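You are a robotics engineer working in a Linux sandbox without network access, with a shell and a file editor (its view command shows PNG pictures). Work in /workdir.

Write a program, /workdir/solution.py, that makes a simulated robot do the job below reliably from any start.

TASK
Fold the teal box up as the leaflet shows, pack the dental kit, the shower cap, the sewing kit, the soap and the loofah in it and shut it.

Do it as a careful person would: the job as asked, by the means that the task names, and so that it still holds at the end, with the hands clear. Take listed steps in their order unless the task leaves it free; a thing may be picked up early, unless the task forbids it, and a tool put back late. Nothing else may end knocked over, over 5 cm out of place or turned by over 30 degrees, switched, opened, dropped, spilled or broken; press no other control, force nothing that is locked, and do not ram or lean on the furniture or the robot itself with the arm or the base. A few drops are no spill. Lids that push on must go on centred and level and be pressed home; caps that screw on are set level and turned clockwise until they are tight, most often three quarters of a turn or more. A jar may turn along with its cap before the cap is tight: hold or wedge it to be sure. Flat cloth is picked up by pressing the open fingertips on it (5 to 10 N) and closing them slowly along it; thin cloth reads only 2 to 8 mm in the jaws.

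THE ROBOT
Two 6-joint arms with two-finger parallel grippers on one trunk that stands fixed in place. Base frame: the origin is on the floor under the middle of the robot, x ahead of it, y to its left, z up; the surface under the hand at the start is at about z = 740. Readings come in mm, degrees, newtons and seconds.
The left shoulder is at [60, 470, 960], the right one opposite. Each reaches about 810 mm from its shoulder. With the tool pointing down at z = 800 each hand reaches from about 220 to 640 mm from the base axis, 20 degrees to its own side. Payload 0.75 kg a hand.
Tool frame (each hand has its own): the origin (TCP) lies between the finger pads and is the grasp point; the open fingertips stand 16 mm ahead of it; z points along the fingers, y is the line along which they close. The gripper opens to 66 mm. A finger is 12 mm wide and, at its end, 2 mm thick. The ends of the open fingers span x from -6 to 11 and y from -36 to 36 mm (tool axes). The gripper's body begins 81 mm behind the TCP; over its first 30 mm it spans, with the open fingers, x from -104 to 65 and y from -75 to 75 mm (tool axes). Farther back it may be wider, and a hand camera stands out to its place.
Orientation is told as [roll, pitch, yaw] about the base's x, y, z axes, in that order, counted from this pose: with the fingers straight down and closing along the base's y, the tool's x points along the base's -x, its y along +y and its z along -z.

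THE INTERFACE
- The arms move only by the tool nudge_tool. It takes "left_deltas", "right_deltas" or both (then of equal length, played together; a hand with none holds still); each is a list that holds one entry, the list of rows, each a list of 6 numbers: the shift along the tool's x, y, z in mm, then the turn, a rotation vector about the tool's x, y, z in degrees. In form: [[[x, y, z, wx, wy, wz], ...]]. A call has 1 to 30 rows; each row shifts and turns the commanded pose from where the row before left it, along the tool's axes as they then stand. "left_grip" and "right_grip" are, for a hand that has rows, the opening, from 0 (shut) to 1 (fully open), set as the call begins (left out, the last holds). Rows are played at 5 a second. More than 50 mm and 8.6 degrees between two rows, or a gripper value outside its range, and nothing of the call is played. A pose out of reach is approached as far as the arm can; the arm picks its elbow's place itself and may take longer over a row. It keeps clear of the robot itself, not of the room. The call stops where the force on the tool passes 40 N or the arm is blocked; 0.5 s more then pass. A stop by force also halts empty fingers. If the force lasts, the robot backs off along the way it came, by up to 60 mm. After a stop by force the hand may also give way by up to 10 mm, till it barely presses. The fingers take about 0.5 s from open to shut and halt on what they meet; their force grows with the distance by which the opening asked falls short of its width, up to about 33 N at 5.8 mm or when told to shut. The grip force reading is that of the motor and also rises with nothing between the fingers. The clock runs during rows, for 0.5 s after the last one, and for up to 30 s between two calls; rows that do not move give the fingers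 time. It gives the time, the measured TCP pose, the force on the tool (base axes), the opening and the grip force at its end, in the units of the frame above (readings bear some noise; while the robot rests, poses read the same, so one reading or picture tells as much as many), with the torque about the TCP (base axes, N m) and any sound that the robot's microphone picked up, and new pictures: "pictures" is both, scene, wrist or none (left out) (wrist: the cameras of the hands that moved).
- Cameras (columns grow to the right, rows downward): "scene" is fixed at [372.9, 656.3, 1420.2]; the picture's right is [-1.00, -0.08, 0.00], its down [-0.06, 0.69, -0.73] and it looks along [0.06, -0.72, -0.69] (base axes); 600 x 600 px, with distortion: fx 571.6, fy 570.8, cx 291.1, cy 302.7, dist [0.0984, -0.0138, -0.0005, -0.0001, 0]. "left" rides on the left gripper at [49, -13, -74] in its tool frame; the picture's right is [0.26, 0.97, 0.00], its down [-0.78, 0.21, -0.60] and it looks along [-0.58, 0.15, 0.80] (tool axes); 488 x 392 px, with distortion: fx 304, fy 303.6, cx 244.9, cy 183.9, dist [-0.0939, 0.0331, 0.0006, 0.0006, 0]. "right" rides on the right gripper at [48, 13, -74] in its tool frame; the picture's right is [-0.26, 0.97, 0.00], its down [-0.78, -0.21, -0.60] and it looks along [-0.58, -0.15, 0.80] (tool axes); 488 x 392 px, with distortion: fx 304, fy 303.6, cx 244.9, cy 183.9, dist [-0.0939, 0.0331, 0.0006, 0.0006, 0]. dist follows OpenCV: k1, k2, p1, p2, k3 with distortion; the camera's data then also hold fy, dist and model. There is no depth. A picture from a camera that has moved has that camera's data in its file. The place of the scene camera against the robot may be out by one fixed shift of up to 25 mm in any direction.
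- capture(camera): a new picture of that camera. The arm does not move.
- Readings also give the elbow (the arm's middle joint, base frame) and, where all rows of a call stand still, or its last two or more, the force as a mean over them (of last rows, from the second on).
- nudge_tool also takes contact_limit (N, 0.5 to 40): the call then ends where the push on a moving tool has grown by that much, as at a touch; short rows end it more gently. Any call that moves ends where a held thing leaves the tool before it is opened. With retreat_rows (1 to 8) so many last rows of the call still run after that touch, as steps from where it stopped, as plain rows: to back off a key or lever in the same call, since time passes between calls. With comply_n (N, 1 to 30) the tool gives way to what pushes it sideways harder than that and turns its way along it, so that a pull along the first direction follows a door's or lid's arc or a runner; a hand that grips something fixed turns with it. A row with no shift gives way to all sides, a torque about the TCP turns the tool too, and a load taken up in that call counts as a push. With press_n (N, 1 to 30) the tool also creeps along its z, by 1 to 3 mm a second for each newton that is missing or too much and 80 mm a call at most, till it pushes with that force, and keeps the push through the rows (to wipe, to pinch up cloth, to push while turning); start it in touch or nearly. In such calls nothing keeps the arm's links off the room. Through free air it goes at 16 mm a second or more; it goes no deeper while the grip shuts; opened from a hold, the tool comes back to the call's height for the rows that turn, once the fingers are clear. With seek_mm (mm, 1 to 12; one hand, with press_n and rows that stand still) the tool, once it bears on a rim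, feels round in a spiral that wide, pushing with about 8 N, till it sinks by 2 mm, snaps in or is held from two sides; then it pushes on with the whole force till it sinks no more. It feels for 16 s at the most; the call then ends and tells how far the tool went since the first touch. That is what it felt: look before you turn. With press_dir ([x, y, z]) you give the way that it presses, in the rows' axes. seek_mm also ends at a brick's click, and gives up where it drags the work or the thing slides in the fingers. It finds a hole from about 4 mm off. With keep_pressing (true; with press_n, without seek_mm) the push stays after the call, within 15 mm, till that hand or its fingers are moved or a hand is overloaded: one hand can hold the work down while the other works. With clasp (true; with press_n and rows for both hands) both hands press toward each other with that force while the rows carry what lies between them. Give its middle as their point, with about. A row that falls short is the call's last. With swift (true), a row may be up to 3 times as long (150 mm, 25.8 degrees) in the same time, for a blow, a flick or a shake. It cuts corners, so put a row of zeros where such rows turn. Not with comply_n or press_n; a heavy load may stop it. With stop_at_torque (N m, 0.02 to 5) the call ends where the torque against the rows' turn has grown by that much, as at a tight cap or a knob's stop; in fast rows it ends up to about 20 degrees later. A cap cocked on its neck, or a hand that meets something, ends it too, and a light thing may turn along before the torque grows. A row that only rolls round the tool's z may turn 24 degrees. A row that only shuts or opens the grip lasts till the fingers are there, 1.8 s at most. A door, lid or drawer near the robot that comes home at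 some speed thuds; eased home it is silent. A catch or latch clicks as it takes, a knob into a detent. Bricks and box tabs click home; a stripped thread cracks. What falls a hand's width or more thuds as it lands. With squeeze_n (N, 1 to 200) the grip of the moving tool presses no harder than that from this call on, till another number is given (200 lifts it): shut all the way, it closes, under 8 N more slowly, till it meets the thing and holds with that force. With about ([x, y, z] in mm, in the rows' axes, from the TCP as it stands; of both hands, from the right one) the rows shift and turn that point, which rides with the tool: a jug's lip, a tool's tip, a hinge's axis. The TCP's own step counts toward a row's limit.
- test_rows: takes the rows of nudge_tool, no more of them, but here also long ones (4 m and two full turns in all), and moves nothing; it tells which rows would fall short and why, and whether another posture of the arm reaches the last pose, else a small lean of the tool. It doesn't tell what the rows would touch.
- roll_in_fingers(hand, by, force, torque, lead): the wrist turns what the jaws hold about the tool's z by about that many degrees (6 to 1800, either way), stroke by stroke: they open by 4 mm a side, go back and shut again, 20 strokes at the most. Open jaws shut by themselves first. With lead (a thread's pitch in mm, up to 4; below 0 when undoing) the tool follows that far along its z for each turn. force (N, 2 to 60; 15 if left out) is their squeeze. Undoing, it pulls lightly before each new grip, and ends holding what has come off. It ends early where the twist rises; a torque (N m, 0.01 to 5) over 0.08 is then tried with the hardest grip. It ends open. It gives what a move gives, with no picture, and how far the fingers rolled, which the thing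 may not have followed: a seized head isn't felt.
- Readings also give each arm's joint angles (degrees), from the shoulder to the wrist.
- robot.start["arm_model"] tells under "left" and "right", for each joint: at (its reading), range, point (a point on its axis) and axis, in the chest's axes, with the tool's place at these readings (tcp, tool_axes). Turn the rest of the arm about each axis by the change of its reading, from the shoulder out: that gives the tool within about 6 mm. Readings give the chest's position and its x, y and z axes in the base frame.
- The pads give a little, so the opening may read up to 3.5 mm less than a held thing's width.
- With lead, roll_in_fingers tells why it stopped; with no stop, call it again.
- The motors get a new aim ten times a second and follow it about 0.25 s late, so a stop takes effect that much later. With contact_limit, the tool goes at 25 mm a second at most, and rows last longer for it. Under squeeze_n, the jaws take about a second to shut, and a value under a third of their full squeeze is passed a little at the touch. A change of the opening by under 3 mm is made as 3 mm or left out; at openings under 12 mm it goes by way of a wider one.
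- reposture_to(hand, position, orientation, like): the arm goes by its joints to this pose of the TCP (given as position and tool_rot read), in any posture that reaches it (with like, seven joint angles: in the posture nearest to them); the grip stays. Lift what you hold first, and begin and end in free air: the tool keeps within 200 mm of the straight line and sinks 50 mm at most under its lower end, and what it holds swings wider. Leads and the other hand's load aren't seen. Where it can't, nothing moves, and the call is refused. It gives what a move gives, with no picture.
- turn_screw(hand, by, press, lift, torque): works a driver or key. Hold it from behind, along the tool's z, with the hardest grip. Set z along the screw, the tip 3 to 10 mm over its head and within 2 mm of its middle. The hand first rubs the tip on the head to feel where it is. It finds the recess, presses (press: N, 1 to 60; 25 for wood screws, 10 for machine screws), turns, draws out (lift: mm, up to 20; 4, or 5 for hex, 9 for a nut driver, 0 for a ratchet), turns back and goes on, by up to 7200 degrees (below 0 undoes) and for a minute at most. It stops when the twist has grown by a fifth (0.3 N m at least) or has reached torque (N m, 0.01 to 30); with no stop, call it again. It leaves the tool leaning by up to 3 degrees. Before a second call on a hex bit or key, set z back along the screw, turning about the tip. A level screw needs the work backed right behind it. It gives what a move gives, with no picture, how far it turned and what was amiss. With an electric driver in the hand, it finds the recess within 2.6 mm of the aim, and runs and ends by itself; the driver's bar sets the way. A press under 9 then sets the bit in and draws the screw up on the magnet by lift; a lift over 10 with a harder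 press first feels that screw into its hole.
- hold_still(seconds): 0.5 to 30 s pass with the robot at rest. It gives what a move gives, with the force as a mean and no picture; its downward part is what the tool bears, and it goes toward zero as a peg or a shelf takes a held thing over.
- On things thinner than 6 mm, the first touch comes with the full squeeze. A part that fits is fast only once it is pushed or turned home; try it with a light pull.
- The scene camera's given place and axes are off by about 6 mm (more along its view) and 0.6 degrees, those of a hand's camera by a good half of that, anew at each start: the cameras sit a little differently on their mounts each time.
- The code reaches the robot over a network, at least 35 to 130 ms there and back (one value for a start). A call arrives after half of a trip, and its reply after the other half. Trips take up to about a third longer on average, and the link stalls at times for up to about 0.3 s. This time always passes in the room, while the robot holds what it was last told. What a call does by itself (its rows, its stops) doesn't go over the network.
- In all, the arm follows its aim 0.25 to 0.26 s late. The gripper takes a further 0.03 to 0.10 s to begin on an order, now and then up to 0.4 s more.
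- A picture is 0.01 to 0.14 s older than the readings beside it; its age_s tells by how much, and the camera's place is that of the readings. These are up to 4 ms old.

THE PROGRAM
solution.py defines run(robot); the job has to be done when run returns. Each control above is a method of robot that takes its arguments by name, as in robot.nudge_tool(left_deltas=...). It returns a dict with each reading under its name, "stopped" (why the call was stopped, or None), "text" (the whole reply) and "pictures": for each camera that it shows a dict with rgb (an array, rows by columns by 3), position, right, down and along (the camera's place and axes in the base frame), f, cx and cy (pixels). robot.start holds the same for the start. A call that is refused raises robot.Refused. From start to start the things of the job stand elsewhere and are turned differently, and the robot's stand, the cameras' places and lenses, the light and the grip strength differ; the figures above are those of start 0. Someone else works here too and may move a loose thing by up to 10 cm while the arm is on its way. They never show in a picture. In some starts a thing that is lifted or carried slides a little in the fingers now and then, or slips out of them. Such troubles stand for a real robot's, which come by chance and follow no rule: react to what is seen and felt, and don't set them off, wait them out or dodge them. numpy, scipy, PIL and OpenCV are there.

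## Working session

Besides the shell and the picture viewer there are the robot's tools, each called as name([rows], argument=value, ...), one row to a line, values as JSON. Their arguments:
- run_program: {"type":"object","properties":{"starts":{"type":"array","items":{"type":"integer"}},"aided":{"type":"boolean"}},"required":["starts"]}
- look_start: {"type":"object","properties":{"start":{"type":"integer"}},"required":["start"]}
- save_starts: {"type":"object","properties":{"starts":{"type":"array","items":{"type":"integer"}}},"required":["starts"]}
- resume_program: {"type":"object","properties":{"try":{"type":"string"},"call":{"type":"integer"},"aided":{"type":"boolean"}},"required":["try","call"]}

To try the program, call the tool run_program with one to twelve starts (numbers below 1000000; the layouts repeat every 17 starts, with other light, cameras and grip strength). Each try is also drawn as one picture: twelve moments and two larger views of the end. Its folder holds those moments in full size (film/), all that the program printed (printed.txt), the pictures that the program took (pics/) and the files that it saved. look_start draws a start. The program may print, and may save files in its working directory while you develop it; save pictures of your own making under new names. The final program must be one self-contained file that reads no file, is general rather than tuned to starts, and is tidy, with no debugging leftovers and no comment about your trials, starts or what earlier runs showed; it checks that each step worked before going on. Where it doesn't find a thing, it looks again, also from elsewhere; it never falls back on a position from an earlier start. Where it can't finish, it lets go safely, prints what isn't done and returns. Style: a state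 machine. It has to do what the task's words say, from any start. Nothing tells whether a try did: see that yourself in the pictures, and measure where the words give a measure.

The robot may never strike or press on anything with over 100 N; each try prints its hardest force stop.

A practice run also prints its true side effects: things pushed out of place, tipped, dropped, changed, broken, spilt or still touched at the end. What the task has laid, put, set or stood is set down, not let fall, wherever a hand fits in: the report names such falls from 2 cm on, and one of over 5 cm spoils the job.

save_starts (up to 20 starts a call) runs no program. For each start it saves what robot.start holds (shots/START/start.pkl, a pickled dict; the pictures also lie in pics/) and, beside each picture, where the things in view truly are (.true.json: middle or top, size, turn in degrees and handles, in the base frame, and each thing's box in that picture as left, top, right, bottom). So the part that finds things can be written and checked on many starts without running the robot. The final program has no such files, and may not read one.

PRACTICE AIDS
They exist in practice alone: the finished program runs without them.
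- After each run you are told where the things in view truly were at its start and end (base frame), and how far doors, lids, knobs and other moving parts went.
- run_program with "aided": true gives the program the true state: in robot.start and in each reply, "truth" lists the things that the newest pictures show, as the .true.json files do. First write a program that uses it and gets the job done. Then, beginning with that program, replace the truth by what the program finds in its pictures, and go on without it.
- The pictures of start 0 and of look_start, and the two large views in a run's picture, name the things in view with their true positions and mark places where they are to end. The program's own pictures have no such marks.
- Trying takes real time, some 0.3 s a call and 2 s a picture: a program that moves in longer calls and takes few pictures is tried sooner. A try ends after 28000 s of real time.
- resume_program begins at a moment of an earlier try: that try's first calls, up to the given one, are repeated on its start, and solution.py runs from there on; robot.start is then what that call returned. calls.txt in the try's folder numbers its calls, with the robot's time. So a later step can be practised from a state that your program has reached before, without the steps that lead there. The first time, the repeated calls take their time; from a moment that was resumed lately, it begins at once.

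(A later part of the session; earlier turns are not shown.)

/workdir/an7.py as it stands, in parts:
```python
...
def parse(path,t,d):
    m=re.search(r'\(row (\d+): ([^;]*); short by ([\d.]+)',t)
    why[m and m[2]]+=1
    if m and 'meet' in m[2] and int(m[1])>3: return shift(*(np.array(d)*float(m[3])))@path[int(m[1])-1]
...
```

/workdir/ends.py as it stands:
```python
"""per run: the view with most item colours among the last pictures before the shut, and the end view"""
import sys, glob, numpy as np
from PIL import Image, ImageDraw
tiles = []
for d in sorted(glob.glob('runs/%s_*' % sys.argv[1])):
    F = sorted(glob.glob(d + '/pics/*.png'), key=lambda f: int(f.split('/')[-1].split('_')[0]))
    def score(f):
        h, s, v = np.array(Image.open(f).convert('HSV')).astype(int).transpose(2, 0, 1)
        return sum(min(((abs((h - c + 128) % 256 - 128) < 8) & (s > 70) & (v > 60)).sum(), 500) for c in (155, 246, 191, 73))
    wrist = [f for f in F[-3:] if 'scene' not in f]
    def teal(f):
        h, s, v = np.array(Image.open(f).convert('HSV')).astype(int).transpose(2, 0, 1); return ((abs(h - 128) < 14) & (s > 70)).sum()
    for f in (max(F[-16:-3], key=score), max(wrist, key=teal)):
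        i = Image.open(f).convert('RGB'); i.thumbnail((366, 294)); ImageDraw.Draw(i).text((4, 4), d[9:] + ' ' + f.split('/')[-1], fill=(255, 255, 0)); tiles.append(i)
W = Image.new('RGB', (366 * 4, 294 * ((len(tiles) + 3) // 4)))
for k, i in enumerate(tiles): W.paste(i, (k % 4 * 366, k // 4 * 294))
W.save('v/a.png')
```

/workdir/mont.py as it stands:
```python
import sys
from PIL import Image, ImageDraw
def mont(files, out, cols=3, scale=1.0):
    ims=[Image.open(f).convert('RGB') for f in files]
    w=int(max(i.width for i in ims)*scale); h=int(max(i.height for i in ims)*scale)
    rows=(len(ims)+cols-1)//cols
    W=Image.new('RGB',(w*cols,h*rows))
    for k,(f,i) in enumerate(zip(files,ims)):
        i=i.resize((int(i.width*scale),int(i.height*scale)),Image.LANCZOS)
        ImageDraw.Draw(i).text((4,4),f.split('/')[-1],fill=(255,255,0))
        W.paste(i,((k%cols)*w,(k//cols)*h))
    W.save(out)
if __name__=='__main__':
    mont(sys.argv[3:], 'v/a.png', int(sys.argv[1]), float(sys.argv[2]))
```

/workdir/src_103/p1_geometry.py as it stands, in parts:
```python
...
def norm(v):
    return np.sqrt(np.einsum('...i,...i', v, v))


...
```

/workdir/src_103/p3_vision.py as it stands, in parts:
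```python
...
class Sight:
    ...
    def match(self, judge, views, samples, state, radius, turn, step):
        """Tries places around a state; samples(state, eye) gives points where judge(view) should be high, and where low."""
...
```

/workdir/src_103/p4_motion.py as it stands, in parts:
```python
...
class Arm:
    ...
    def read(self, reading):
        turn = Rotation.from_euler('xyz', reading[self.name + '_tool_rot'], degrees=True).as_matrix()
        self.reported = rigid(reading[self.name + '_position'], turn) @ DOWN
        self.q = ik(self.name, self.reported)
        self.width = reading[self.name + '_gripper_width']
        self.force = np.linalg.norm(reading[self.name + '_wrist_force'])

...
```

```bash
cd /workdir && python3 - <<'E'
import glob, re, numpy as np
for d in sorted(sum((glob.glob('runs/%s*' % a) for a in ('089','091','092','094','097')), [])):
    T = open(d + '/out.txt').read()
    for part in T.split('\n== ')[1:]:
        head = part.split('\n')[0].split()
        if head[3:5] == ['fold', 'flap']:
            h = head[5][0].upper()
            L = [l for l in part.split('\n') if re.match(r'      \d', l) and 'L[' in l and 'R[' in l and ' g0' in l]
            L = [l for l in L if abs(int(re.findall(h + r'\[(-?\d+) (-?\d+)', l)[0][1])) < 60]
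            l = L[5]; m = re.findall(h + r'\[[^]]*\] e(\[[^]]*\]) F\[([^]]*)\]', l)[0]
            print(d[5:], h, m[0], m[1], '%.0f' % np.linalg.norm([*map(int, m[1].split())]), re.findall(r'\d+,-?\d+,\d+/-?\d+', l)[0])
E
python3 mont.py 4 .6 $(ls runs/104_start137/pics/4[6-9]*.png | head -12)
```

```text
089_start70 L [1 -2 0] 22 3 12 25 505,-67,789/30
089_start71 L [2 -2 0] 21 1 11 24 486,-14,791/37
089_start73 R [1 -1 0] 11 1 8 14 627,116,789/97
089_start74 R [1 1 0] 12 3 6 14 545,221,790/110
089_start76 R [2 1 0] 22 14 9 28 566,173,789/113
089_start77 L [1 -1 0] 19 0 7 20 513,30,790/49
089_start78 L [1 0 0] 20 1 14 24 441,27,791/35
089_start80 R [1 1 0] 23 11 11 28 574,192,790/119
091_start79 R [1 0 0] 23 10 11 27 523,287,789/124
091_start81 L [1 0 0] 23 2 13 26 578,-18,790/43
091_start82 R [1 0 0] 10 0 9 13 304,298,789/-155
091_start84 R [1 0 1] 21 4 11 24 518,249,791/133
091_start87 L [0 1 1] 17 0 8 19 510,-18,789/41
091_start93 L [1 -1 0] 21 0 12 24 516,-6,789/45
091_start94 L [1 0 1] 16 2 9 18 497,9,790/31
091_start97 R [1 0 0] 16 -13 8 22 317,328,789/-158
092_start104 L [2 2 0] 16 -3 7 18 542,104,790/74
092_start108 R [1 0 0] 21 9 9 25 582,182,789/118
092_start110 R [0 0 0] 15 -10 8 20 332,275,789/-157
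092_start111 R [1 3 1] 8 10 4 13 350,172,791/-150
092_start114 R [1 0 0] 13 -7 7 16 315,295,789/-161
092_start127 R [1 -2 0] 16 4 12 20 538,220,790/126
092_start128 L [1 -3 1] 16 4 12 20 401,61,787/19
092_start131 R [2 -1 0] 24 12 9 28 555,209,789/118
094_start122 L [0 1 0] 22 2 11 25 501,-15,789/39
094_start124 L [1 0 0] 24 1 14 28 543,-13,790/40
094_start129 L [7 0 -1] 26 1 18 32 466,33,791/40
094_start130 R [2 -2 1] 24 11 9 28 555,209,790/120
094_start132 L [0 -1 0] 26 -1 18 32 546,-18,788/46
094_start133 R [2 -3 1] 16 10 12 22 557,170,789/109
094_start135 R [1 -2 0] 24 10 11 28 536,215,791/121
094_start145 L [1 2 1] 20 -1 6 21 526,23,790/52
097_start119 R [2 1 0] 17 -5 11 21 371,207,790/176
097_start121 L [2 1 0] 24 0 16 29 498,26,790/47
097_start123 L [2 1 0] 19 -7 11 23 569,-32,789/67
097_start125 R [2 0 0] 29 8 11 32 563,217,790/129
097_start126 R [2 0 0] 16 -8 6 19 380,148,791/-178
097_start134 L [1 3 1] 20 -1 11 23 517,-108,789/41
097_start144 L [1 1 0] 19 0 13 23 522,0,790/46
```

View /workdir/v/a.png

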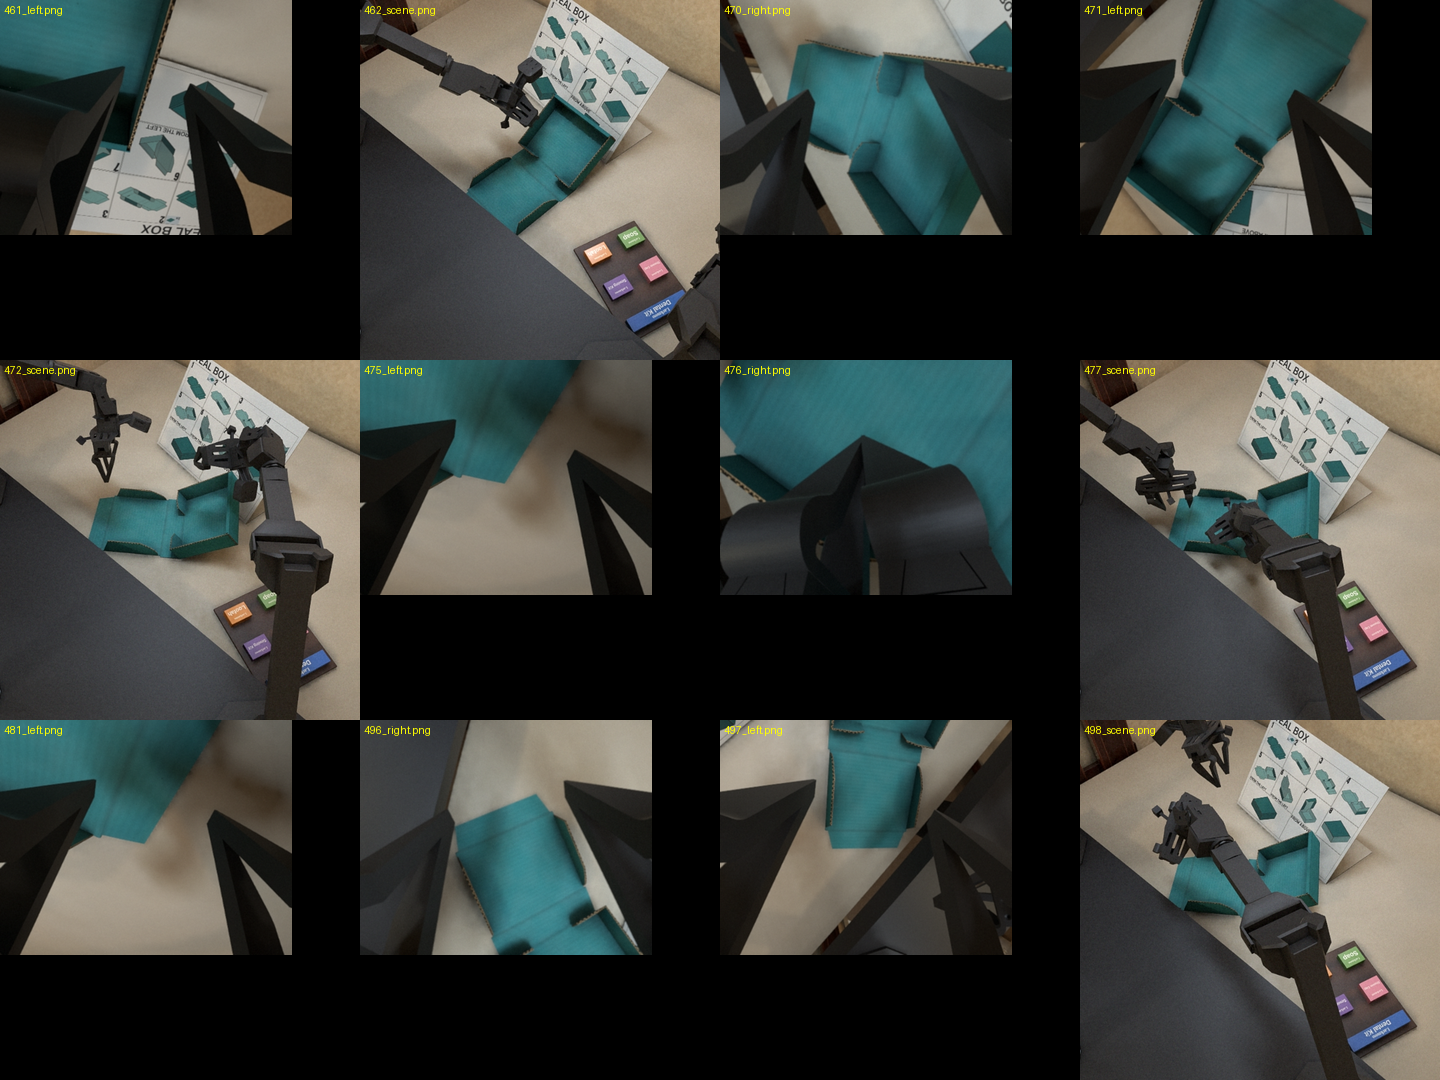

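```bash
cd /workdir && cat runs/08[04]*/printed.txt runs/077*/printed.txt 2>/dev/null | cut -c1-70 | sort | uniq -c | sort -rn | head -8; sed -n 60,230p src/p1*; python3 - <<'E'
import ast, re
src = open('prog.py').read(); tree = ast.parse(src)
names = [n.name for n in ast.walk(tree) if isinstance(n, (ast.FunctionDef, ast.ClassDef))]
names += [t.id for n in tree.body if isinstance(n, ast.Assign) for x in n.targets for t in ast.walk(x) if isinstance(t, ast.Name)]
names += [a.asname or a.name for n in tree.body if isinstance(n, (ast.Import, ast.ImportFrom)) for a in n.names]
print('unused:', [n for n in set(names) if len(re.findall(r'\b%s\b' % n, src)) < 2])
for f in ast.walk(tree):
    if isinstance(f, ast.FunctionDef):
        loads = {n.id for n in ast.walk(f) if isinstance(n, ast.Name) and isinstance(n.ctx, ast.Load)}
        stores = {n.id for n in ast.walk(f) if isinstance(n, ast.Name) and isinstance(n.ctx, ast.Store)} | {a.arg for a in f.args.args}
        if stores - loads - {'_', 'self'}: print(f.name, stores - loads - {'_', 'self'})
E
```

```text
      6 shut: stopped in row 6 (left hand): the force on the tool passed its l
      5 The box is folded, packed and shut.
      4 front: the finger has missed the edge
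      2 shut: the box has slipped from under the fingers
      1 right_wing: the finger has missed the edge
      1 right_back_ear: out of reach
      1 Trouble: the loofah is not to be seen
      1 Trouble: the fold shut keeps failing

def norm(v):
    return np.sqrt(np.einsum('...i,...i', v, v))


def unit(v):
    return v / (norm(v)[..., None] + 1e-9)


def grid(*axes):
    return np.stack(np.meshgrid(*axes, indexing='ij'), -1).reshape(-1, len(axes)).astype(float)


def rot(axis, deg):
    """A turn, or an array of them, about 'x', 'y' or 'z'."""
    i, j = {'x': (1, 2), 'y': (2, 0), 'z': (0, 1)}[axis]
    M = np.zeros(np.shape(deg) + (4, 4)) + np.eye(4)
    M[..., i, i] = M[..., j, j] = cosd(deg)
    M[..., j, i] = sind(deg)
    M[..., i, j] = -M[..., j, i]
    return M


def shift(x=0., y=0., z=0.):
    """A shift, or an array of them."""
    M = np.zeros(np.broadcast(x, y, z).shape + (4, 4)) + np.eye(4)
    M[..., 0, 3], M[..., 1, 3], M[..., 2, 3] = x, y, z
    return M


def rigid(position, axes):
    M = shift(*position)
    M[:3, :3] = axes
    return M


def twist(v):
    """The pose made of a shift and a rotation vector."""
    return rigid(v[:3], Rotation.from_rotvec(v[3:6], degrees=True).as_matrix())


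def untwist(M):
    return np.r_[M[:3, 3], Rotation.from_matrix(M[:3, :3]).as_rotvec(degrees=True)]


def apply(M, points):
    """Points taken through a pose, or through each of an array of poses."""
    return np.asarray(points, float) @ np.swapaxes(M[..., :3, :3], -1, -2) + (M[..., None, :3, 3] if M.ndim > 2 else M[:3, 3])


def line(A, B, mm=25., deg=6., least=1):
    """Poses from A (left out) to B in equal steps."""
    d = untwist(inv(A) @ B)
    n = max(least, int(np.ceil(max(norm(d[:3]) / mm, norm(d[3:]) / deg) - 1e-9)))
    return [A @ twist(d * (i + 1) / n) for i in range(n)]


def gap(balls, blocks):
    """The least distance between balls (centres, radii) and blocks (pose, half sizes)."""
    centres, radii = balls
    least = np.full(centres.shape[:-2], 99.)
    for pose, half in blocks:
        d = abs((centres - pose[:3, 3]) @ pose[:3, :3]) - half
        deepest = np.maximum(np.maximum(d[..., 0], d[..., 1]), d[..., 2])
        least = np.minimum(least, (np.where(deepest < 0, deepest, norm(np.maximum(d, 0))) - radii).min(-1))
    return least


# ------------------------------------------------------------------ the arms

SHOULDER = {'left': np.array([60., 470, 960]), 'right': np.array([60., -470, 960])}
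UPPER_ARM, FOREARM, HAND, ELBOW_SET = 305.9, 300.0, 199.7, 11.3
TIP, OPEN = 16.0, 66.0
DOWN = np.diag([-1., 1., -1., 1.])
DECK = (shift(-328, 0, 336), np.array([500., 1000, 500]))
COLUMN = (shift(z=500), np.array([80., 80, 500]))
BODY = [DECK] + [(shift(*at[:2], 900), np.array([110., 110, 250])) for at in SHOULDER.values()]
TABLE_TOP = (shift(z=TABLE - 500), np.array([2000., 2000, 500]))


def mirrored(balls, middle):
    return np.r_[balls, np.multiply(balls, [1, -1, 1, 1]), middle].astype(float)


# Balls (x, y, z, radius in the tool frame) over the hull that the robot keeps clear of itself.
HULL = mirrored([[0, 35, 3, 11], [15, 55, -13, 0], [24, 56, -45, 5], [-25, 55, -39, 3], [27, 69, -77, 0], [-17, 69, -74, 5],
                 [-3, 73, -91, 8], [0, 28, -90, 8], [0, 42, -35, 12], [54, 21, -84, 6]],
                [[-96, 0, -115, 21], [-60, 0, -125, 14], [-25, 0, -141, 11], [0, 0, -125, 20], [2, 0, -166, 34], [1, 0, -206, 30]])


def hand_balls(opening):
    """Balls over the hand itself at this opening."""
    w = opening / 2
    return mirrored([[0, w + 2, 7, 7], [0, w + 4, -12, 11], [0, w + 8, -35, 17], [0, w + 12, -58, 23], [0, 60, -90, 17],
                     [0, 28, -92, 18], [46, 13, -88, 19]],
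                    [[-86, 0, -120, 28], [-45, 0, -125, 22], [0, 0, -125, 38], [0, 0, -165, 36], [0, 0, -205, 42]])


def placed(balls, M):
    return apply(M, balls[:, :3]), balls[:, 3]


def solve(hand, M):
    """Joint angles, elbow and wrist for tool poses."""
    wrist = M[..., :3, 3] - HAND * M[..., :3, 2]
    w = wrist - SHOULDER[hand]
    head = np.arctan2(w[..., 1], w[..., 0])
    bend = np.arccos(np.clip((norm(w) ** 2 - UPPER_ARM ** 2 - FOREARM ** 2) / (2 * UPPER_ARM * FOREARM), -1, 1))
    up = np.arctan2(norm(w[..., :2]), w[..., 2]) - np.arctan2(FOREARM * np.sin(bend), UPPER_ARM + FOREARM * np.cos(bend))
    c, s = np.cos(head)[..., None], np.sin(head)[..., None]
    elbow = SHOULDER[hand] + UPPER_ARM * np.concatenate([np.sin(up)[..., None] * c, np.sin(up)[..., None] * s, np.cos(up)[..., None]], -1)
    out, Y = c * M[..., 0, :3] + s * M[..., 1, :3], c * M[..., 1, :3] - s * M[..., 0, :3]
    c, s = np.cos(up + bend)[..., None], np.sin(up + bend)[..., None]
    X, Z = c * out - s * M[..., 2, :3], s * out + c * M[..., 2, :3]
    q = np.stack([head, up, bend, np.arctan2(Y[..., 2], X[..., 2]), np.arccos(np.clip(Z[..., 2], -1, 1)), np.arctan2(Z[..., 1], -Z[..., 0])], -1)
    return np.degrees(q) + [0, -ELBOW_SET, ELBOW_SET, 0, 0, 0], elbow, wrist


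def ik(hand, M):
    return solve(hand, M)[0]


def links(hand, q):
    """The frames of waist, elbow, forearm, wrist and tool at these joint angles."""
    q = np.moveaxis(np.asarray(q, float), -1, 0)
    waist = shift(*SHOULDER[hand]) @ rot('z', q[0])
    elbow = waist @ rot('y', q[1] + ELBOW_SET) @ shift(z=UPPER_ARM)
    fore = elbow @ rot('y', q[2] - ELBOW_SET) @ shift(z=FOREARM) @ rot('z', q[3])
    wrist = fore @ rot('y', q[4])
    return waist, elbow, fore, wrist, wrist @ rot('z', q[5]) @ shift(z=HAND)


def fk(hand, q):
    return links(hand, q)[-1]


def arm_balls(hand, M, balls=HULL):
    """Balls over hand, forearm and upper arm."""
    _, elbow, wrist = solve(hand, M)
    t = np.arange(1, 7)[:, None] / 6
    fore = wrist[..., None, :] + t * (elbow - wrist)[..., None, :]
    upper = elbow[..., None, :] + t[:4] * (SHOULDER[hand] - elbow)[..., None, :]
    return np.concatenate([apply(M, balls[:, :3]), fore, upper], -2), np.r_[balls[:, 3], [33] * 5, 48, [38] * 4]


def reach(hand, M, offsets, sunk=0):
    """The room (about mm) left to the ends of the joints and to the robot's body.

    The joints are off by the offsets, and the command of a hand that presses is sunk below its pose.
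    """
    q, _, wrist = solve(hand, M)
    q, span = q - offsets, norm(wrist - SHOULDER[hand])
    joints = np.minimum.reduce([596 - span, span - 170, 3 * (67.5 - q[..., 1]), 3 * (150 - abs(q[..., 3])),
                                3 * (121 - q[..., 4]), 3 * (q[..., 4] - 12), 3 * (167 - abs(q[..., 5]))])
    body = np.array(gap(placed(HULL, shift(z=-sunk) @ M), BODY) + 8)
    near = (joints > -10) & (body > 0) & (body < 60)
    body[near] = np.minimum(body[near], gap(placed(HULL, shift(z=-sunk) @ fk(hand, q[near])), BODY))
    return np.minimum(joints + 10, body)


def unbroken(hand, paths):
    """Whether the joints can follow these paths without a jump."""
    return (abs(np.diff(ik(hand, paths), axis=-2)) < 90).all((-1, -2))


def apart(first, second):
    """The room between two sets of balls, less what the robot keeps between its arms."""
    (A, a), (B, b) = first, second
    return (norm(A[..., :, None, :] - B[..., None, :, :]) - a[:, None] - b).min((-1, -2)) - 10
unused: ['design_back', 'design_ear', 'design_tabs', 'design_side', 'design_front', 'design_lid_part', 'design_shut', 'design_inner']
give {'wrist'}
```

run_program(starts=[500019,600010,700001,799994,900013,34014,5110,255013])

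```text
start 500019: the program ran to its end; ended at 1041 s after 598 calls; force stops 0; side effects: none; picture: runs/105_start500019/film.png
truly, at the start (base frame, mm): teal box middle [381.0, 82.0, 741.0], turned 17.0 degrees; dental kit middle [558.0, -394.0, 758.0], turned -118.0 degrees; teal box inside top [380.0, 84.0, 743.0], turned 17.0 degrees; shower cap middle [508.0, -314.0, 758.0], turned -118.0 degrees; sewing kit middle [463.0, -399.0, 756.0], turned -118.0 degrees; soap middle [430.0, -273.0, 757.0], turned -118.0 degrees; loofah middle [385.0, -358.0, 759.0], turned -118.0 degrees; teal box front wall middle [414.0, -25.0, 741.0], turned to -0.0 degrees (shut 90.0, open 0.0); teal box left side middle [259.0, 44.0, 741.0], turned to 0.0 degrees (shut 90.0, open 0.0); teal box wall top middle [423.0, -53.0, 741.0], turned to -0.0 degrees (shut 90.0, open 0.0); teal box left front ear middle [293.0, -63.0, 741.0], turned to -0.0 degrees (shut 90.0, open 0.0); teal box inner wall middle [432.0, -80.0, 741.0], turned to -0.0 degrees (shut 90.0, open 0.0); teal box back wall middle [347.0, 189.0, 741.0], turned to -0.0 degrees (shut 90.0, open 0.0); sundries board middle [477.0, -351.0, 744.0], turned -118.0 degrees; teal box right side middle [502.0, 120.0, 741.0], turned to 0.0 degrees (shut 90.0, open 0.0); teal box left back ear middle [226.0, 151.0, 741.0], turned to 0.0 degrees (shut 90.0, open 0.0)
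truly, at the end (base frame, mm): teal box middle [417.0, 66.0, 742.0], turned -16.0 degrees; sundries board middle [477.0, -351.0, 744.0], turned -118.0 degrees; teal box back wall middle [442.0, 150.0, 767.0], turned to 87.7 degrees (shut 90.0, open 0.0)
truly, parts that move: teal box front wall turns from 90 (shut) to 0 (open) degrees: -0 at the start, -0.5 to 90.5 on the way, 89.5 at the end; teal box left side turns from 90 (shut) to 0 (open) degrees: 0 at the start, 0 to 161 on the way, 90.1 at the end; teal box wall top turns from 90 (shut) to 0 (open) degrees: -0 at the start, -0.1 to 121.1 on the way, 94.9 at the end; teal box left front ear turns from 90 (shut) to 0 (open) degrees: -0 at the start, -77.3 to 159.4 on the way, 89.6 at the end; teal box inner wall turns from 90 (shut) to 0 (open) degrees: -0 at the start, -0 to 109.1 on the way, 84.3 at the end; teal box back wall turns from 90 (shut) to 0 (open) degrees: -0 at the start, -1.6 to 91.4 on the way, 87.7 at the end; teal box right side turns from 90 (shut) to 0 (open) degrees: 0 at the start, 0 to 160.4 on the way, 89.8 at the end; teal box left back ear turns from 90 (shut) to 0 (open) degrees: 0 at the start, -40.9 to 159.6 on the way, 89.5 at the end
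The box is folded, packed and shut.

start 600010: the program ran to its end; ended at 1334 s after 768 calls; force stops 3, the hardest at 46 N; side effects: none; picture: runs/105_start600010/film.png
truly, at the start (base frame, mm): teal box middle [296.0, 210.0, 741.0], turned 80.0 degrees; dental kit middle [514.0, -6.0, 758.0], turned 133.0 degrees; teal box inside top [294.0, 211.0, 743.0], turned 80.0 degrees; shower cap middle [607.0, 14.0, 758.0], turned 133.0 degrees; sewing kit middle [541.0, 85.0, 756.0], turned 133.0 degrees; soap middle [671.0, 75.0, 757.0], turned 133.0 degrees; loofah middle [606.0, 145.0, 759.0], turned 133.0 degrees; teal box left front ear middle [385.0, 66.0, 741.0], turned to -0.0 degrees (shut 90.0, open 0.0); teal box left side middle [274.0, 85.0, 741.0], turned to 0.0 degrees (shut 90.0, open 0.0); teal box right side middle [318.0, 336.0, 741.0], turned to 0.0 degrees (shut 90.0, open 0.0); teal box front wall middle [407.0, 191.0, 741.0], turned to -0.0 degrees (shut 90.0, open 0.0); teal box right front ear middle [429.0, 316.0, 741.0], turned to -0.0 degrees (shut 90.0, open 0.0); teal box wall top middle [435.0, 186.0, 741.0], turned to -0.0 degrees (shut 90.0, open 0.0); teal box back wall middle [185.0, 230.0, 741.0], turned to -0.0 degrees (shut 90.0, open 0.0); teal box right back ear middle [208.0, 355.0, 741.0], turned to 0.0 degrees (shut 90.0, open 0.0); teal box inner wall middle [463.0, 181.0, 741.0], turned to -0.0 degrees (shut 90.0, open 0.0)
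truly, at the end (base frame, mm): teal box middle [339.0, 213.0, 742.0], turned -36.0 degrees; teal box inside top [340.0, 214.0, 743.0], turned -36.0 degrees; welcome box leaflet middle [629.0, 454.0, 873.0], turned -48.0 degrees; teal box back wall middle [390.0, 284.0, 767.0], turned to 87.6 degrees (shut 90.0, open 0.0); teal box left lid wing middle [265.0, 271.0, 771.0], turned to 96.8 degrees (shut 90.0, open 0.0); teal box left side middle [257.0, 272.0, 767.0], turned to 90.2 degrees (shut 90.0, open 0.0); teal box lid middle [343.0, 218.0, 791.0], turned to 93.5 degrees (shut 90.0, open 0.0); teal box right lid wing middle [418.0, 160.0, 771.0], turned to 96.0 degrees (shut 90.0, open 0.0); teal box right side middle [421.0, 153.0, 767.0], turned to 90.0 degrees (shut 90.0, open 0.0); teal box wall top middle [290.0, 145.0, 792.0], turned to 94.9 degrees (shut 90.0, open 0.0); teal box lid flap middle [295.0, 152.0, 768.0], turned to 86.3 degrees (shut 90.0, open 0.0); teal box inner wall middle [292.0, 148.0, 767.0], turned to 84.3 degrees (shut 90.0, open 0.0); teal box front wall middle [288.0, 142.0, 767.0], turned to 89.5 degrees (shut 90.0, open 0.0)
truly, parts that move: teal box left front ear turns from 90 (shut) to 0 (open) degrees: -0 at the start, -77.5 to 160.2 on the way, 89.6 at the end; teal box left side turns from 90 (shut) to 0 (open) degrees: 0 at the start, 0 to 161 on the way, 90.2 at the end; teal box right side turns from 90 (shut) to 0 (open) degrees: 0 at the start, 0 to 161.4 on the way, 90 at the end; teal box front wall turns from 90 (shut) to 0 (open) degrees: -0 at the start, -0 to 90.5 on the way, 89.5 at the end; teal box right front ear turns from 90 (shut) to 0 (open) degrees: -0 at the start, -78.9 to 160.1 on the way, 89.6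 at the end; teal box wall top turns from 90 (shut) to 0 (open) degrees: -0 at the start, -0 to 123.9 on the way, 94.9 at the end; teal box back wall turns from 90 (shut) to 0 (open) degrees: -0 at the start, -1.8 to 90.7 on the way, 87.6 at the end; teal box right back ear turns from 90 (shut) to 0 (open) degrees: 0 at the start, -78.9 to 155.8 on the way, 89.5 at the end
The box is folded, packed and shut.

start 700001: the program ran to its end; ended at 1291 s after 711 calls; force stops 1, the hardest at 40 N; side effects: none; picture: runs/105_start700001/film.png
truly, at the start (base frame, mm): teal box middle [312.0, 274.0, 741.0], turned 55.0 degrees; dental kit middle [627.0, 40.0, 758.0], turned -68.0 degrees; teal box inside top [311.0, 275.0, 743.0], turned 55.0 degrees; shower cap middle [533.0, 54.0, 758.0], turned -68.0 degrees; sewing kit middle [569.0, -35.0, 756.0], turned -68.0 degrees; soap middle [451.0, 21.0, 757.0], turned -68.0 degrees; loofah middle [487.0, -68.0, 759.0], turned -68.0 degrees; welcome box leaflet middle [617.0, 402.0, 873.0], turned -38.0 degrees; teal box right front ear middle [478.0, 312.0, 741.0], turned to -0.0 degrees (shut 90.0, open 0.0); teal box right side middle [386.0, 378.0, 741.0], turned to 0.0 degrees (shut 90.0, open 0.0); teal box front wall middle [404.0, 209.0, 741.0], turned to -0.0 degrees (shut 90.0, open 0.0); teal box wall top middle [427.0, 192.0, 741.0], turned to -0.0 degrees (shut 90.0, open 0.0); teal box right back ear middle [295.0, 443.0, 741.0], turned to 0.0 degrees (shut 90.0, open 0.0); teal box inner wall middle [451.0, 176.0, 741.0], turned to -0.0 degrees (shut 90.0, open 0.0); teal box back wall middle [221.0, 339.0, 741.0], turned to -0.0 degrees (shut 90.0, open 0.0); teal box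 right lid wing middle [199.0, 499.0, 741.0], turned to 0.0 degrees (shut 90.0, open 0.0)
truly, at the end (base frame, mm): teal box right back ear middle [429.0, 318.0, 767.0], turned to 89.5 degrees (shut 90.0, open 0.0); welcome box leaflet middle [617.0, 402.0, 873.0], turned -38.0 degrees; teal box back wall middle [359.0, 296.0, 767.0], turned to 87.6 degrees (shut 90.0, open 0.0); teal box right lid wing middle [478.0, 252.0, 771.0], turned to 96.6 degrees (shut 90.0, open 0.0); teal box lid middle [388.0, 221.0, 791.0], turned to 93.7 degrees (shut 90.0, open 0.0); teal box right side middle [486.0, 250.0, 767.0], turned to 89.8 degrees (shut 90.0, open 0.0); teal box left lid wing middle [301.0, 184.0, 771.0], turned to 96.4 degrees (shut 90.0, open 0.0); teal box left side middle [296.0, 178.0, 767.0], turned to 89.8 degrees (shut 90.0, open 0.0); teal box wall top middle [420.0, 136.0, 792.0], turned to 95.0 degrees (shut 90.0, open 0.0); teal box inner wall middle [419.0, 140.0, 767.0], turned to 84.2 degrees (shut 90.0, open 0.0); teal box front wall middle [422.0, 133.0, 767.0], turned to 89.5 degrees (shut 90.0, open 0.0)
truly, parts that move: teal box right front ear turns from 90 (shut) to 0 (open) degrees: -0 at the start, -73 to 159.7 on the way, 89.6 at the end; teal box right side turns from 90 (shut) to 0 (open) degrees: 0 at the start, 0 to 159.9 on the way, 89.8 at the end; teal box front wall turns from 90 (shut) to 0 (open) degrees: -0 at the start, -0 to 90.5 on the way, 89.5 at the end; teal box wall top turns from 90 (shut) to 0 (open) degrees: -0 at the start, -0 to 136.6 on the way, 95 at the end; teal box right back ear turns from 90 (shut) to 0 (open) degrees: 0 at the start, -72.9 to 157.4 on the way, 89.5 at the end; teal box inner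 wall turns from 90 (shut) to 0 (open) degrees: -0 at the start, -0 to 101 on the way, 84.2 at the end; teal box back wall turns from 90 (shut) to 0 (open) degrees: -0 at the start, -2.3 to 91.3 on the way, 87.6 at the end; teal box right lid wing turns from 90 (shut) to 0 (open) degrees: 0 at the start, 0 to 172 on the way, 96.6 at the end
The box is folded, packed and shut.

start 799994: the program ran to its end; ended at 1294 s after 743 calls; force stops 3, the hardest at 40 N; side effects: none; picture: runs/105_start799994/film.png
truly, at the start (base frame, mm): teal box middle [287.0, 174.0, 741.0], turned 38.0 degrees; dental kit middle [604.0, -9.0, 758.0], turned -54.0 degrees; teal box inside top [286.0, 175.0, 743.0], turned 38.0 degrees; shower cap middle [510.0, -18.0, 758.0], turned -54.0 degrees; sewing kit middle [566.0, -96.0, 756.0], turned -54.0 degrees; soap middle [438.0, -70.0, 757.0], turned -54.0 degrees; loofah middle [495.0, -148.0, 759.0], turned -54.0 degrees; teal box right side middle [387.0, 252.0, 741.0], turned to 0.0 degrees (shut 90.0, open 0.0); teal box right front ear middle [456.0, 164.0, 741.0], turned to -0.0 degrees (shut 90.0, open 0.0); teal box front wall middle [356.0, 86.0, 741.0], turned to -0.0 degrees (shut 90.0, open 0.0); teal box wall top middle [374.0, 63.0, 741.0], turned to -0.0 degrees (shut 90.0, open 0.0); teal box right back ear middle [317.0, 340.0, 741.0], turned to 0.0 degrees (shut 90.0, open 0.0); teal box back wall middle [217.0, 262.0, 741.0], turned to -0.0 degrees (shut 90.0, open 0.0); teal box inner wall middle [391.0, 41.0, 741.0], turned to -0.0 degrees (shut 90.0, open 0.0); teal box left side middle [187.0, 95.0, 741.0], turned to 0.0 degrees (shut 90.0, open 0.0); teal box left front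 ear middle [256.0, 7.0, 741.0], turned to -0.0 degrees (shut 90.0, open 0.0)
truly, at the end (base frame, mm): welcome box leaflet middle [591.0, 423.0, 873.0], turned -46.0 degrees; teal box left lid wing middle [290.0, 229.0, 772.0], turned to 96.3 degrees (shut 90.0, open 0.0); teal box left side middle [283.0, 232.0, 767.0], turned to 89.8 degrees (shut 90.0, open 0.0); teal box back wall middle [414.0, 201.0, 767.0], turned to 87.6 degrees (shut 90.0, open 0.0); teal box lid middle [348.0, 154.0, 792.0], turned to 92.7 degrees (shut 90.0, open 0.0)
truly, parts that move: teal box right side turns from 90 (shut) to 0 (open) degrees: 0 at the start, 0 to 157.6 on the way, 90.2 at the end; teal box right front ear turns from 90 (shut) to 0 (open) degrees: -0 at the start, -64.2 to 161.4 on the way, 89.6 at the end; teal box front wall turns from 90 (shut) to 0 (open) degrees: -0 at the start, -3 to 90.6 on the way, 89.5 at the end; teal box wall top turns from 90 (shut) to 0 (open) degrees: -0 at the start, -0.2 to 126 on the way, 95 at the end; teal box right back ear turns from 90 (shut) to 0 (open) degrees: 0 at the start, -64.2 to 162.5 on the way, 90 at the end; teal box back wall turns from 90 (shut) to 0 (open) degrees: -0 at the start, -1.3 to 90.5 on the way, 87.6 at the end; teal box inner wall turns from 90 (shut) to 0 (open) degrees: -0 at the start, -0 to 108.9 on the way, 84.2 at the end; teal box left side turns from 90 (shut) to 0 (open) degrees: 0 at the start, 0 to 159.8 on the way, 89.8 at the end
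The box is folded, packed and shut.

start 900013: the program ran to its end; ended at 1218 s after 689 calls; force stops 1, the hardest at 43 N; side effects: none; picture: runs/105_start900013/film.png
truly, at the start (base frame, mm): teal box middle [304.0, 206.0, 741.0], turned 80.0 degrees; dental kit middle [636.0, -20.0, 758.0], turned -68.0 degrees; teal box inside top [303.0, 206.0, 743.0], turned 80.0 degrees; shower cap middle [542.0, -7.0, 758.0], turned -68.0 degrees; sewing kit middle [579.0, -96.0, 756.0], turned -68.0 degrees; soap middle [461.0, -41.0, 757.0], turned -68.0 degrees; loofah middle [497.0, -130.0, 759.0], turned -68.0 degrees; teal box left side middle [282.0, 81.0, 741.0], turned to 0.0 degrees (shut 90.0, open 0.0); teal box front wall middle [415.0, 186.0, 741.0], turned to -0.0 degrees (shut 90.0, open 0.0); teal box left front ear middle [393.0, 61.0, 741.0], turned to -0.0 degrees (shut 90.0, open 0.0); teal box wall top middle [443.0, 181.0, 741.0], turned to -0.0 degrees (shut 90.0, open 0.0); teal box back wall middle [194.0, 226.0, 741.0], turned to -0.0 degrees (shut 90.0, open 0.0); teal box left back ear middle [172.0, 100.0, 741.0], turned to 0.0 degrees (shut 90.0, open 0.0); teal box inner wall middle [471.0, 176.0, 741.0], turned to -0.0 degrees (shut 90.0, open 0.0); teal box right side middle [327.0, 331.0, 741.0], turned to 0.0 degrees (shut 90.0, open 0.0); sundries board middle [551.0, -55.0, 744.0], turned -68.0 degrees
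truly, at the end (base frame, mm): teal box middle [332.0, 137.0, 742.0], turned -27.0 degrees; welcome box leaflet middle [449.0, 533.0, 873.0], turned -41.0 degrees; teal box back wall middle [371.0, 215.0, 767.0], turned to 87.6 degrees (shut 90.0, open 0.0); teal box lid middle [335.0, 143.0, 791.0], turned to 93.7 degrees (shut 90.0, open 0.0); teal box left lid wing middle [249.0, 183.0, 771.0], turned to 96.7 degrees (shut 90.0, open 0.0); teal box left side middle [241.0, 183.0, 767.0], turned to 90.2 degrees (shut 90.0, open 0.0)
truly, parts that move: teal box left side turns from 90 (shut) to 0 (open) degrees: 0 at the start, 0 to 160.3 on the way, 90.2 at the end; teal box front wall turns from 90 (shut) to 0 (open) degrees: -0 at the start, -0 to 90.6 on the way, 89.5 at the end; teal box left front ear turns from 90 (shut) to 0 (open) degrees: -0 at the start, -76 to 163 on the way, 89.6 at the end; teal box wall top turns from 90 (shut) to 0 (open) degrees: -0 at the start, -0 to 124.1 on the way, 95 at the end; teal box back wall turns from 90 (shut) to 0 (open) degrees: -0 at the start, -2 to 89.4 on the way, 87.6 at the end; teal box left back ear turns from 90 (shut) to 0 (open) degrees: 0 at the start, -76 to 158.3 on the way, 89.5 at the end; teal box inner wall turns from 90 (shut) to 0 (open) degrees: -0 at the start, -0 to 100.7 on the way, 84.2 at the end; teal box right side turns from 90 (shut) to 0 (open) degrees: 0 at the start, 0 to 161.5 on the way, 89.8 at the end
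left: the finger has missed the edge
The box is folded, packed and shut.

start 34014: the program ran to its end; ended at 1256 s after 730 calls; force stops 2, the hardest at 42 N; side effects: none; picture: runs/105_start34014/film.png
truly, at the start (base frame, mm): teal box middle [302.0, 229.0, 741.0], turned 54.0 degrees; dental kit middle [576.0, 74.0, 758.0], turned -19.0 degrees; teal box inside top [300.0, 230.0, 743.0], turned 54.0 degrees; shower cap middle [504.0, 12.0, 758.0], turned -19.0 degrees; sewing kit middle [595.0, -19.0, 756.0], turned -19.0 degrees; soap middle [475.0, -71.0, 757.0], turned -19.0 degrees; loofah middle [566.0, -102.0, 759.0], turned -19.0 degrees; teal box front wall middle [393.0, 163.0, 741.0], turned to -0.0 degrees (shut 90.0, open 0.0); teal box wall top middle [416.0, 146.0, 741.0], turned to -0.0 degrees (shut 90.0, open 0.0); teal box right side middle [376.0, 332.0, 741.0], turned to 0.0 degrees (shut 90.0, open 0.0); teal box left front ear middle [319.0, 60.0, 741.0], turned to -0.0 degrees (shut 90.0, open 0.0); teal box right front ear middle [467.0, 266.0, 741.0], turned to -0.0 degrees (shut 90.0, open 0.0); teal box inner wall middle [439.0, 130.0, 741.0], turned to -0.0 degrees (shut 90.0, open 0.0); teal box back wall middle [211.0, 295.0, 741.0], turned to -0.0 degrees (shut 90.0, open 0.0); teal box left side middle [227.0, 126.0, 741.0], turned to 0.0 degrees (shut 90.0, open 0.0); teal box right back ear middle [286.0, 397.0, 741.0], turned to 0.0 degrees (shut 90.0, open 0.0)
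truly, at the end (base frame, mm): welcome box leaflet middle [624.0, 440.0, 873.0], turned -29.0 degrees; teal box back wall middle [364.0, 151.0, 767.0], turned to 87.6 degrees (shut 90.0, open 0.0)
truly, parts that move: teal box front wall turns from 90 (shut) to 0 (open) degrees: -0 at the start, -0 to 90.5 on the way, 89.5 at the end; teal box wall top turns from 90 (shut) to 0 (open) degrees: -0 at the start, -0 to 127.1 on the way, 95 at the end; teal box right side turns from 90 (shut) to 0 (open) degrees: 0 at the start, 0 to 161 on the way, 90 at the end; teal box left front ear turns from 90 (shut) to 0 (open) degrees: -0 at the start, -78.9 to 155.2 on the way, 89.6 at the end; teal box right front ear turns from 90 (shut) to 0 (open) degrees: -0 at the start, -77.7 to 158.9 on the way, 89.6 at the end; teal box inner wall turns from 90 (shut) to 0 (open) degrees: -0 at the start, -0 to 109.1 on the way, 84.1 at the end; teal box back wall turns from 90 (shut) to 0 (open) degrees: -0 at the start, -1.5 to 90.6 on the way, 87.6 at the end; teal box left side turns from 90 (shut) to 0 (open) degrees: 0 at the start, 0 to 161.3 on the way, 90.2 at the end
The box is folded, packed and shut.

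start 5110: the program ran to its end; ended at 1322 s after 762 calls; force stops 2, the hardest at 43 N; side effects: none; picture: runs/105_start5110/film.png
truly, at the start (base frame, mm): teal box middle [301.0, 294.0, 741.0], turned 48.0 degrees; dental kit middle [532.0, 27.0, 758.0], turned 31.0 degrees; teal box inside top [300.0, 295.0, 743.0], turned 48.0 degrees; shower cap middle [532.0, -68.0, 758.0], turned 31.0 degrees; sewing kit middle [615.0, -19.0, 756.0], turned 31.0 degrees; soap middle [577.0, -144.0, 757.0], turned 31.0 degrees; loofah middle [659.0, -95.0, 759.0], turned 31.0 degrees; teal box front wall middle [385.0, 219.0, 741.0], turned to -0.0 degrees (shut 90.0, open 0.0); teal box right front ear middle [470.0, 314.0, 741.0], turned to -0.0 degrees (shut 90.0, open 0.0); teal box wall top middle [407.0, 200.0, 741.0], turned to -0.0 degrees (shut 90.0, open 0.0); teal box right side middle [386.0, 389.0, 741.0], turned to 0.0 degrees (shut 90.0, open 0.0); teal box inner wall middle [428.0, 181.0, 741.0], turned to -0.0 degrees (shut 90.0, open 0.0); teal box left front ear middle [301.0, 124.0, 741.0], turned to -0.0 degrees (shut 90.0, open 0.0); teal box back wall middle [217.0, 368.0, 741.0], turned to -0.0 degrees (shut 90.0, open 0.0); teal box left side middle [217.0, 199.0, 741.0], turned to 0.0 degrees (shut 90.0, open 0.0); teal box right back ear middle [302.0, 463.0, 741.0], turned to 0.0 degrees (shut 90.0, open 0.0)
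truly, at the end (base frame, mm): teal box left lid wing middle [277.0, 259.0, 772.0], turned to 95.9 degrees (shut 90.0, open 0.0); teal box left side middle [270.0, 262.0, 767.0], turned to 89.8 degrees (shut 90.0, open 0.0); teal box back wall middle [400.0, 229.0, 767.0], turned to 87.6 degrees (shut 90.0, open 0.0); welcome box leaflet middle [701.0, 473.0, 873.0], turned -29.0 degrees; teal box lid middle [334.0, 183.0, 792.0], turned to 93.0 degrees (shut 90.0, open 0.0); teal box wall top middle [260.0, 131.0, 792.0], turned to 94.9 degrees (shut 90.0, open 0.0); teal box lid flap middle [266.0, 136.0, 770.0], turned to 86.7 degrees (shut 90.0, open 0.0); teal box inner wall middle [263.0, 133.0, 767.0], turned to 84.3 degrees (shut 90.0, open 0.0); teal box right lid wing middle [386.0, 103.0, 772.0], turned to 96.0 degrees (shut 90.0, open 0.0); teal box front wall middle [257.0, 129.0, 767.0], turned to 89.5 degrees (shut 90.0, open 0.0); teal box right side middle [386.0, 95.0, 767.0], turned to 90.1 degrees (shut 90.0, open 0.0)
truly, parts that move: teal box front wall turns from 90 (shut) to 0 (open) degrees: -0 at the start, -0 to 90.5 on the way, 89.5 at the end; teal box right front ear turns from 90 (shut) to 0 (open) degrees: -0 at the start, -30.4 to 159.2 on the way, 89.6 at the end; teal box wall top turns from 90 (shut) to 0 (open) degrees: -0 at the start, -0 to 123.1 on the way, 94.9 at the end; teal box right side turns from 90 (shut) to 0 (open) degrees: 0 at the start, 0 to 148 on the way, 90.1 at the end; teal box inner wall turns from 90 (shut) to 0 (open) degrees: -0 at the start, -0 to 109.1 on the way, 84.3 at the end; teal box left front ear turns from 90 (shut) to 0 (open) degrees: -0 at the start, -41.1 to 161.5 on the way, 89.6 at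 the end; teal box back wall turns from 90 (shut) to 0 (open) degrees: -0 at the start, -2.5 to 90.5 on the way, 87.6 at the end; teal box left side turns from 90 (shut) to 0 (open) degrees: 0 at the start, 0 to 152.5 on the way, 89.8 at the end
The box is folded, packed and shut.

start 255013: the program ran to its end; ended at 1224 s after 690 calls; force stops 0; side effects: none; picture: runs/105_start255013/film.png
truly, at the start (base frame, mm): teal box middle [307.0, 138.0, 741.0], turned 56.0 degrees; dental kit middle [643.0, 69.0, 758.0], turned -32.0 degrees; teal box inside top [306.0, 139.0, 743.0], turned 56.0 degrees; shower cap middle [559.0, 25.0, 758.0], turned -32.0 degrees; sewing kit middle [640.0, -26.0, 756.0], turned -32.0 degrees; soap middle [512.0, -49.0, 757.0], turned -32.0 degrees; loofah middle [594.0, -100.0, 759.0], turned -32.0 degrees; teal box right side middle [379.0, 243.0, 741.0], turned to 0.0 degrees (shut 90.0, open 0.0); teal box right back ear middle [286.0, 306.0, 741.0], turned to 0.0 degrees (shut 90.0, open 0.0); teal box right front ear middle [472.0, 180.0, 741.0], turned to -0.0 degrees (shut 90.0, open 0.0); teal box back wall middle [214.0, 201.0, 741.0], turned to -0.0 degrees (shut 90.0, open 0.0); teal box front wall middle [400.0, 75.0, 741.0], turned to -0.0 degrees (shut 90.0, open 0.0); teal box wall top middle [424.0, 59.0, 741.0], turned to -0.0 degrees (shut 90.0, open 0.0); welcome box leaflet middle [544.0, 447.0, 873.0], turned -48.0 degrees; teal box inner wall middle [448.0, 43.0, 741.0], turned to -0.0 degrees (shut 90.0, open 0.0); teal box right lid wing middle [188.0, 360.0, 741.0], turned to 0.0 degrees (shut 90.0, open 0.0)
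truly, at the end (base frame, mm): teal box middle [308.0, 195.0, 741.0], turned -7.0 degrees; dental kit middle [205.0, 423.0, 750.0], turned 88.0 degrees; teal box inside top [308.0, 197.0, 743.0], turned -7.0 degrees; shower cap middle [272.0, 204.0, 753.0], turned -6.0 degrees; sewing kit middle [350.0, 196.0, 751.0], turned -97.0 degrees; soap middle [345.0, 142.0, 752.0], turned -7.0 degrees; loofah middle [271.0, 158.0, 754.0], turned -6.0 degrees; teal box right side middle [408.0, 183.0, 767.0], turned to 90.1 degrees (shut 90.0, open 0.0); teal box wall top middle [298.0, 112.0, 792.0], turned to 94.3 degrees (shut 90.0, open 0.0); teal box front wall middle [297.0, 109.0, 767.0], turned to 89.5 degrees (shut 90.0, open 0.0); teal box inner wall middle [298.0, 116.0, 767.0], turned to 84.9 degrees (shut 90.0, open 0.0); sundries board middle [596.0, -8.0, 744.0], turned -33.0 degrees; teal box right back ear middle [390.0, 269.0, 767.0], turned to 90.0 degrees (shut 90.0, open 0.0); teal box right lid wing middle [426.0, 382.0, 819.0], turned to 96.8 degrees (shut 90.0, open 0.0); welcome box leaflet middle [544.0, 447.0, 873.0], turned -48.0 degrees; teal box back wall middle [321.0, 304.0, 753.0], turned to 26.9 degrees (shut 90.0, open 0.0)
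truly, parts that move: teal box right side turns from 90 (shut) to 0 (open) degrees: 0 at the start, 0 to 161.2 on the way, 90.1 at the end; teal box right back ear turns from 90 (shut) to 0 (open) degrees: 0 at the start, -78.9 to 164.5 on the way, 90 at the end; teal box right front ear turns from 90 (shut) to 0 (open) degrees: -0 at the start, -78.9 to 158.3 on the way, 89.6 at the end; teal box back wall turns from 90 (shut) to 0 (open) degrees: -0 at the start, -0.3 to 90.5 on the way, 26.9 at the end; teal box front wall turns from 90 (shut) to 0 (open) degrees: -0 at the start, -0.5 to 90.6 on the way, 89.5 at the end; teal box wall top turns from 90 (shut) to 0 (open) degrees: -0 at the start, -0.1 to 132.3 on the way, 94.3 at the end; teal box inner wall turns from 90 (shut) to 0 (open) degrees: -0 at the start, -0 to 99.8 on the way, 84.9 at the end; teal box right lid wing turns from 90 (shut) to 0 (open) degrees: 0 at the start, 0 to 172 on the way, 96.8 at the end
front: the finger has missed the edge
Trouble: the dental kit is out of reach
Not done: dental kit, shut, putting the board back
```

```bash
cd /workdir && python3 ends.py 105
```

```text
(no output)
```

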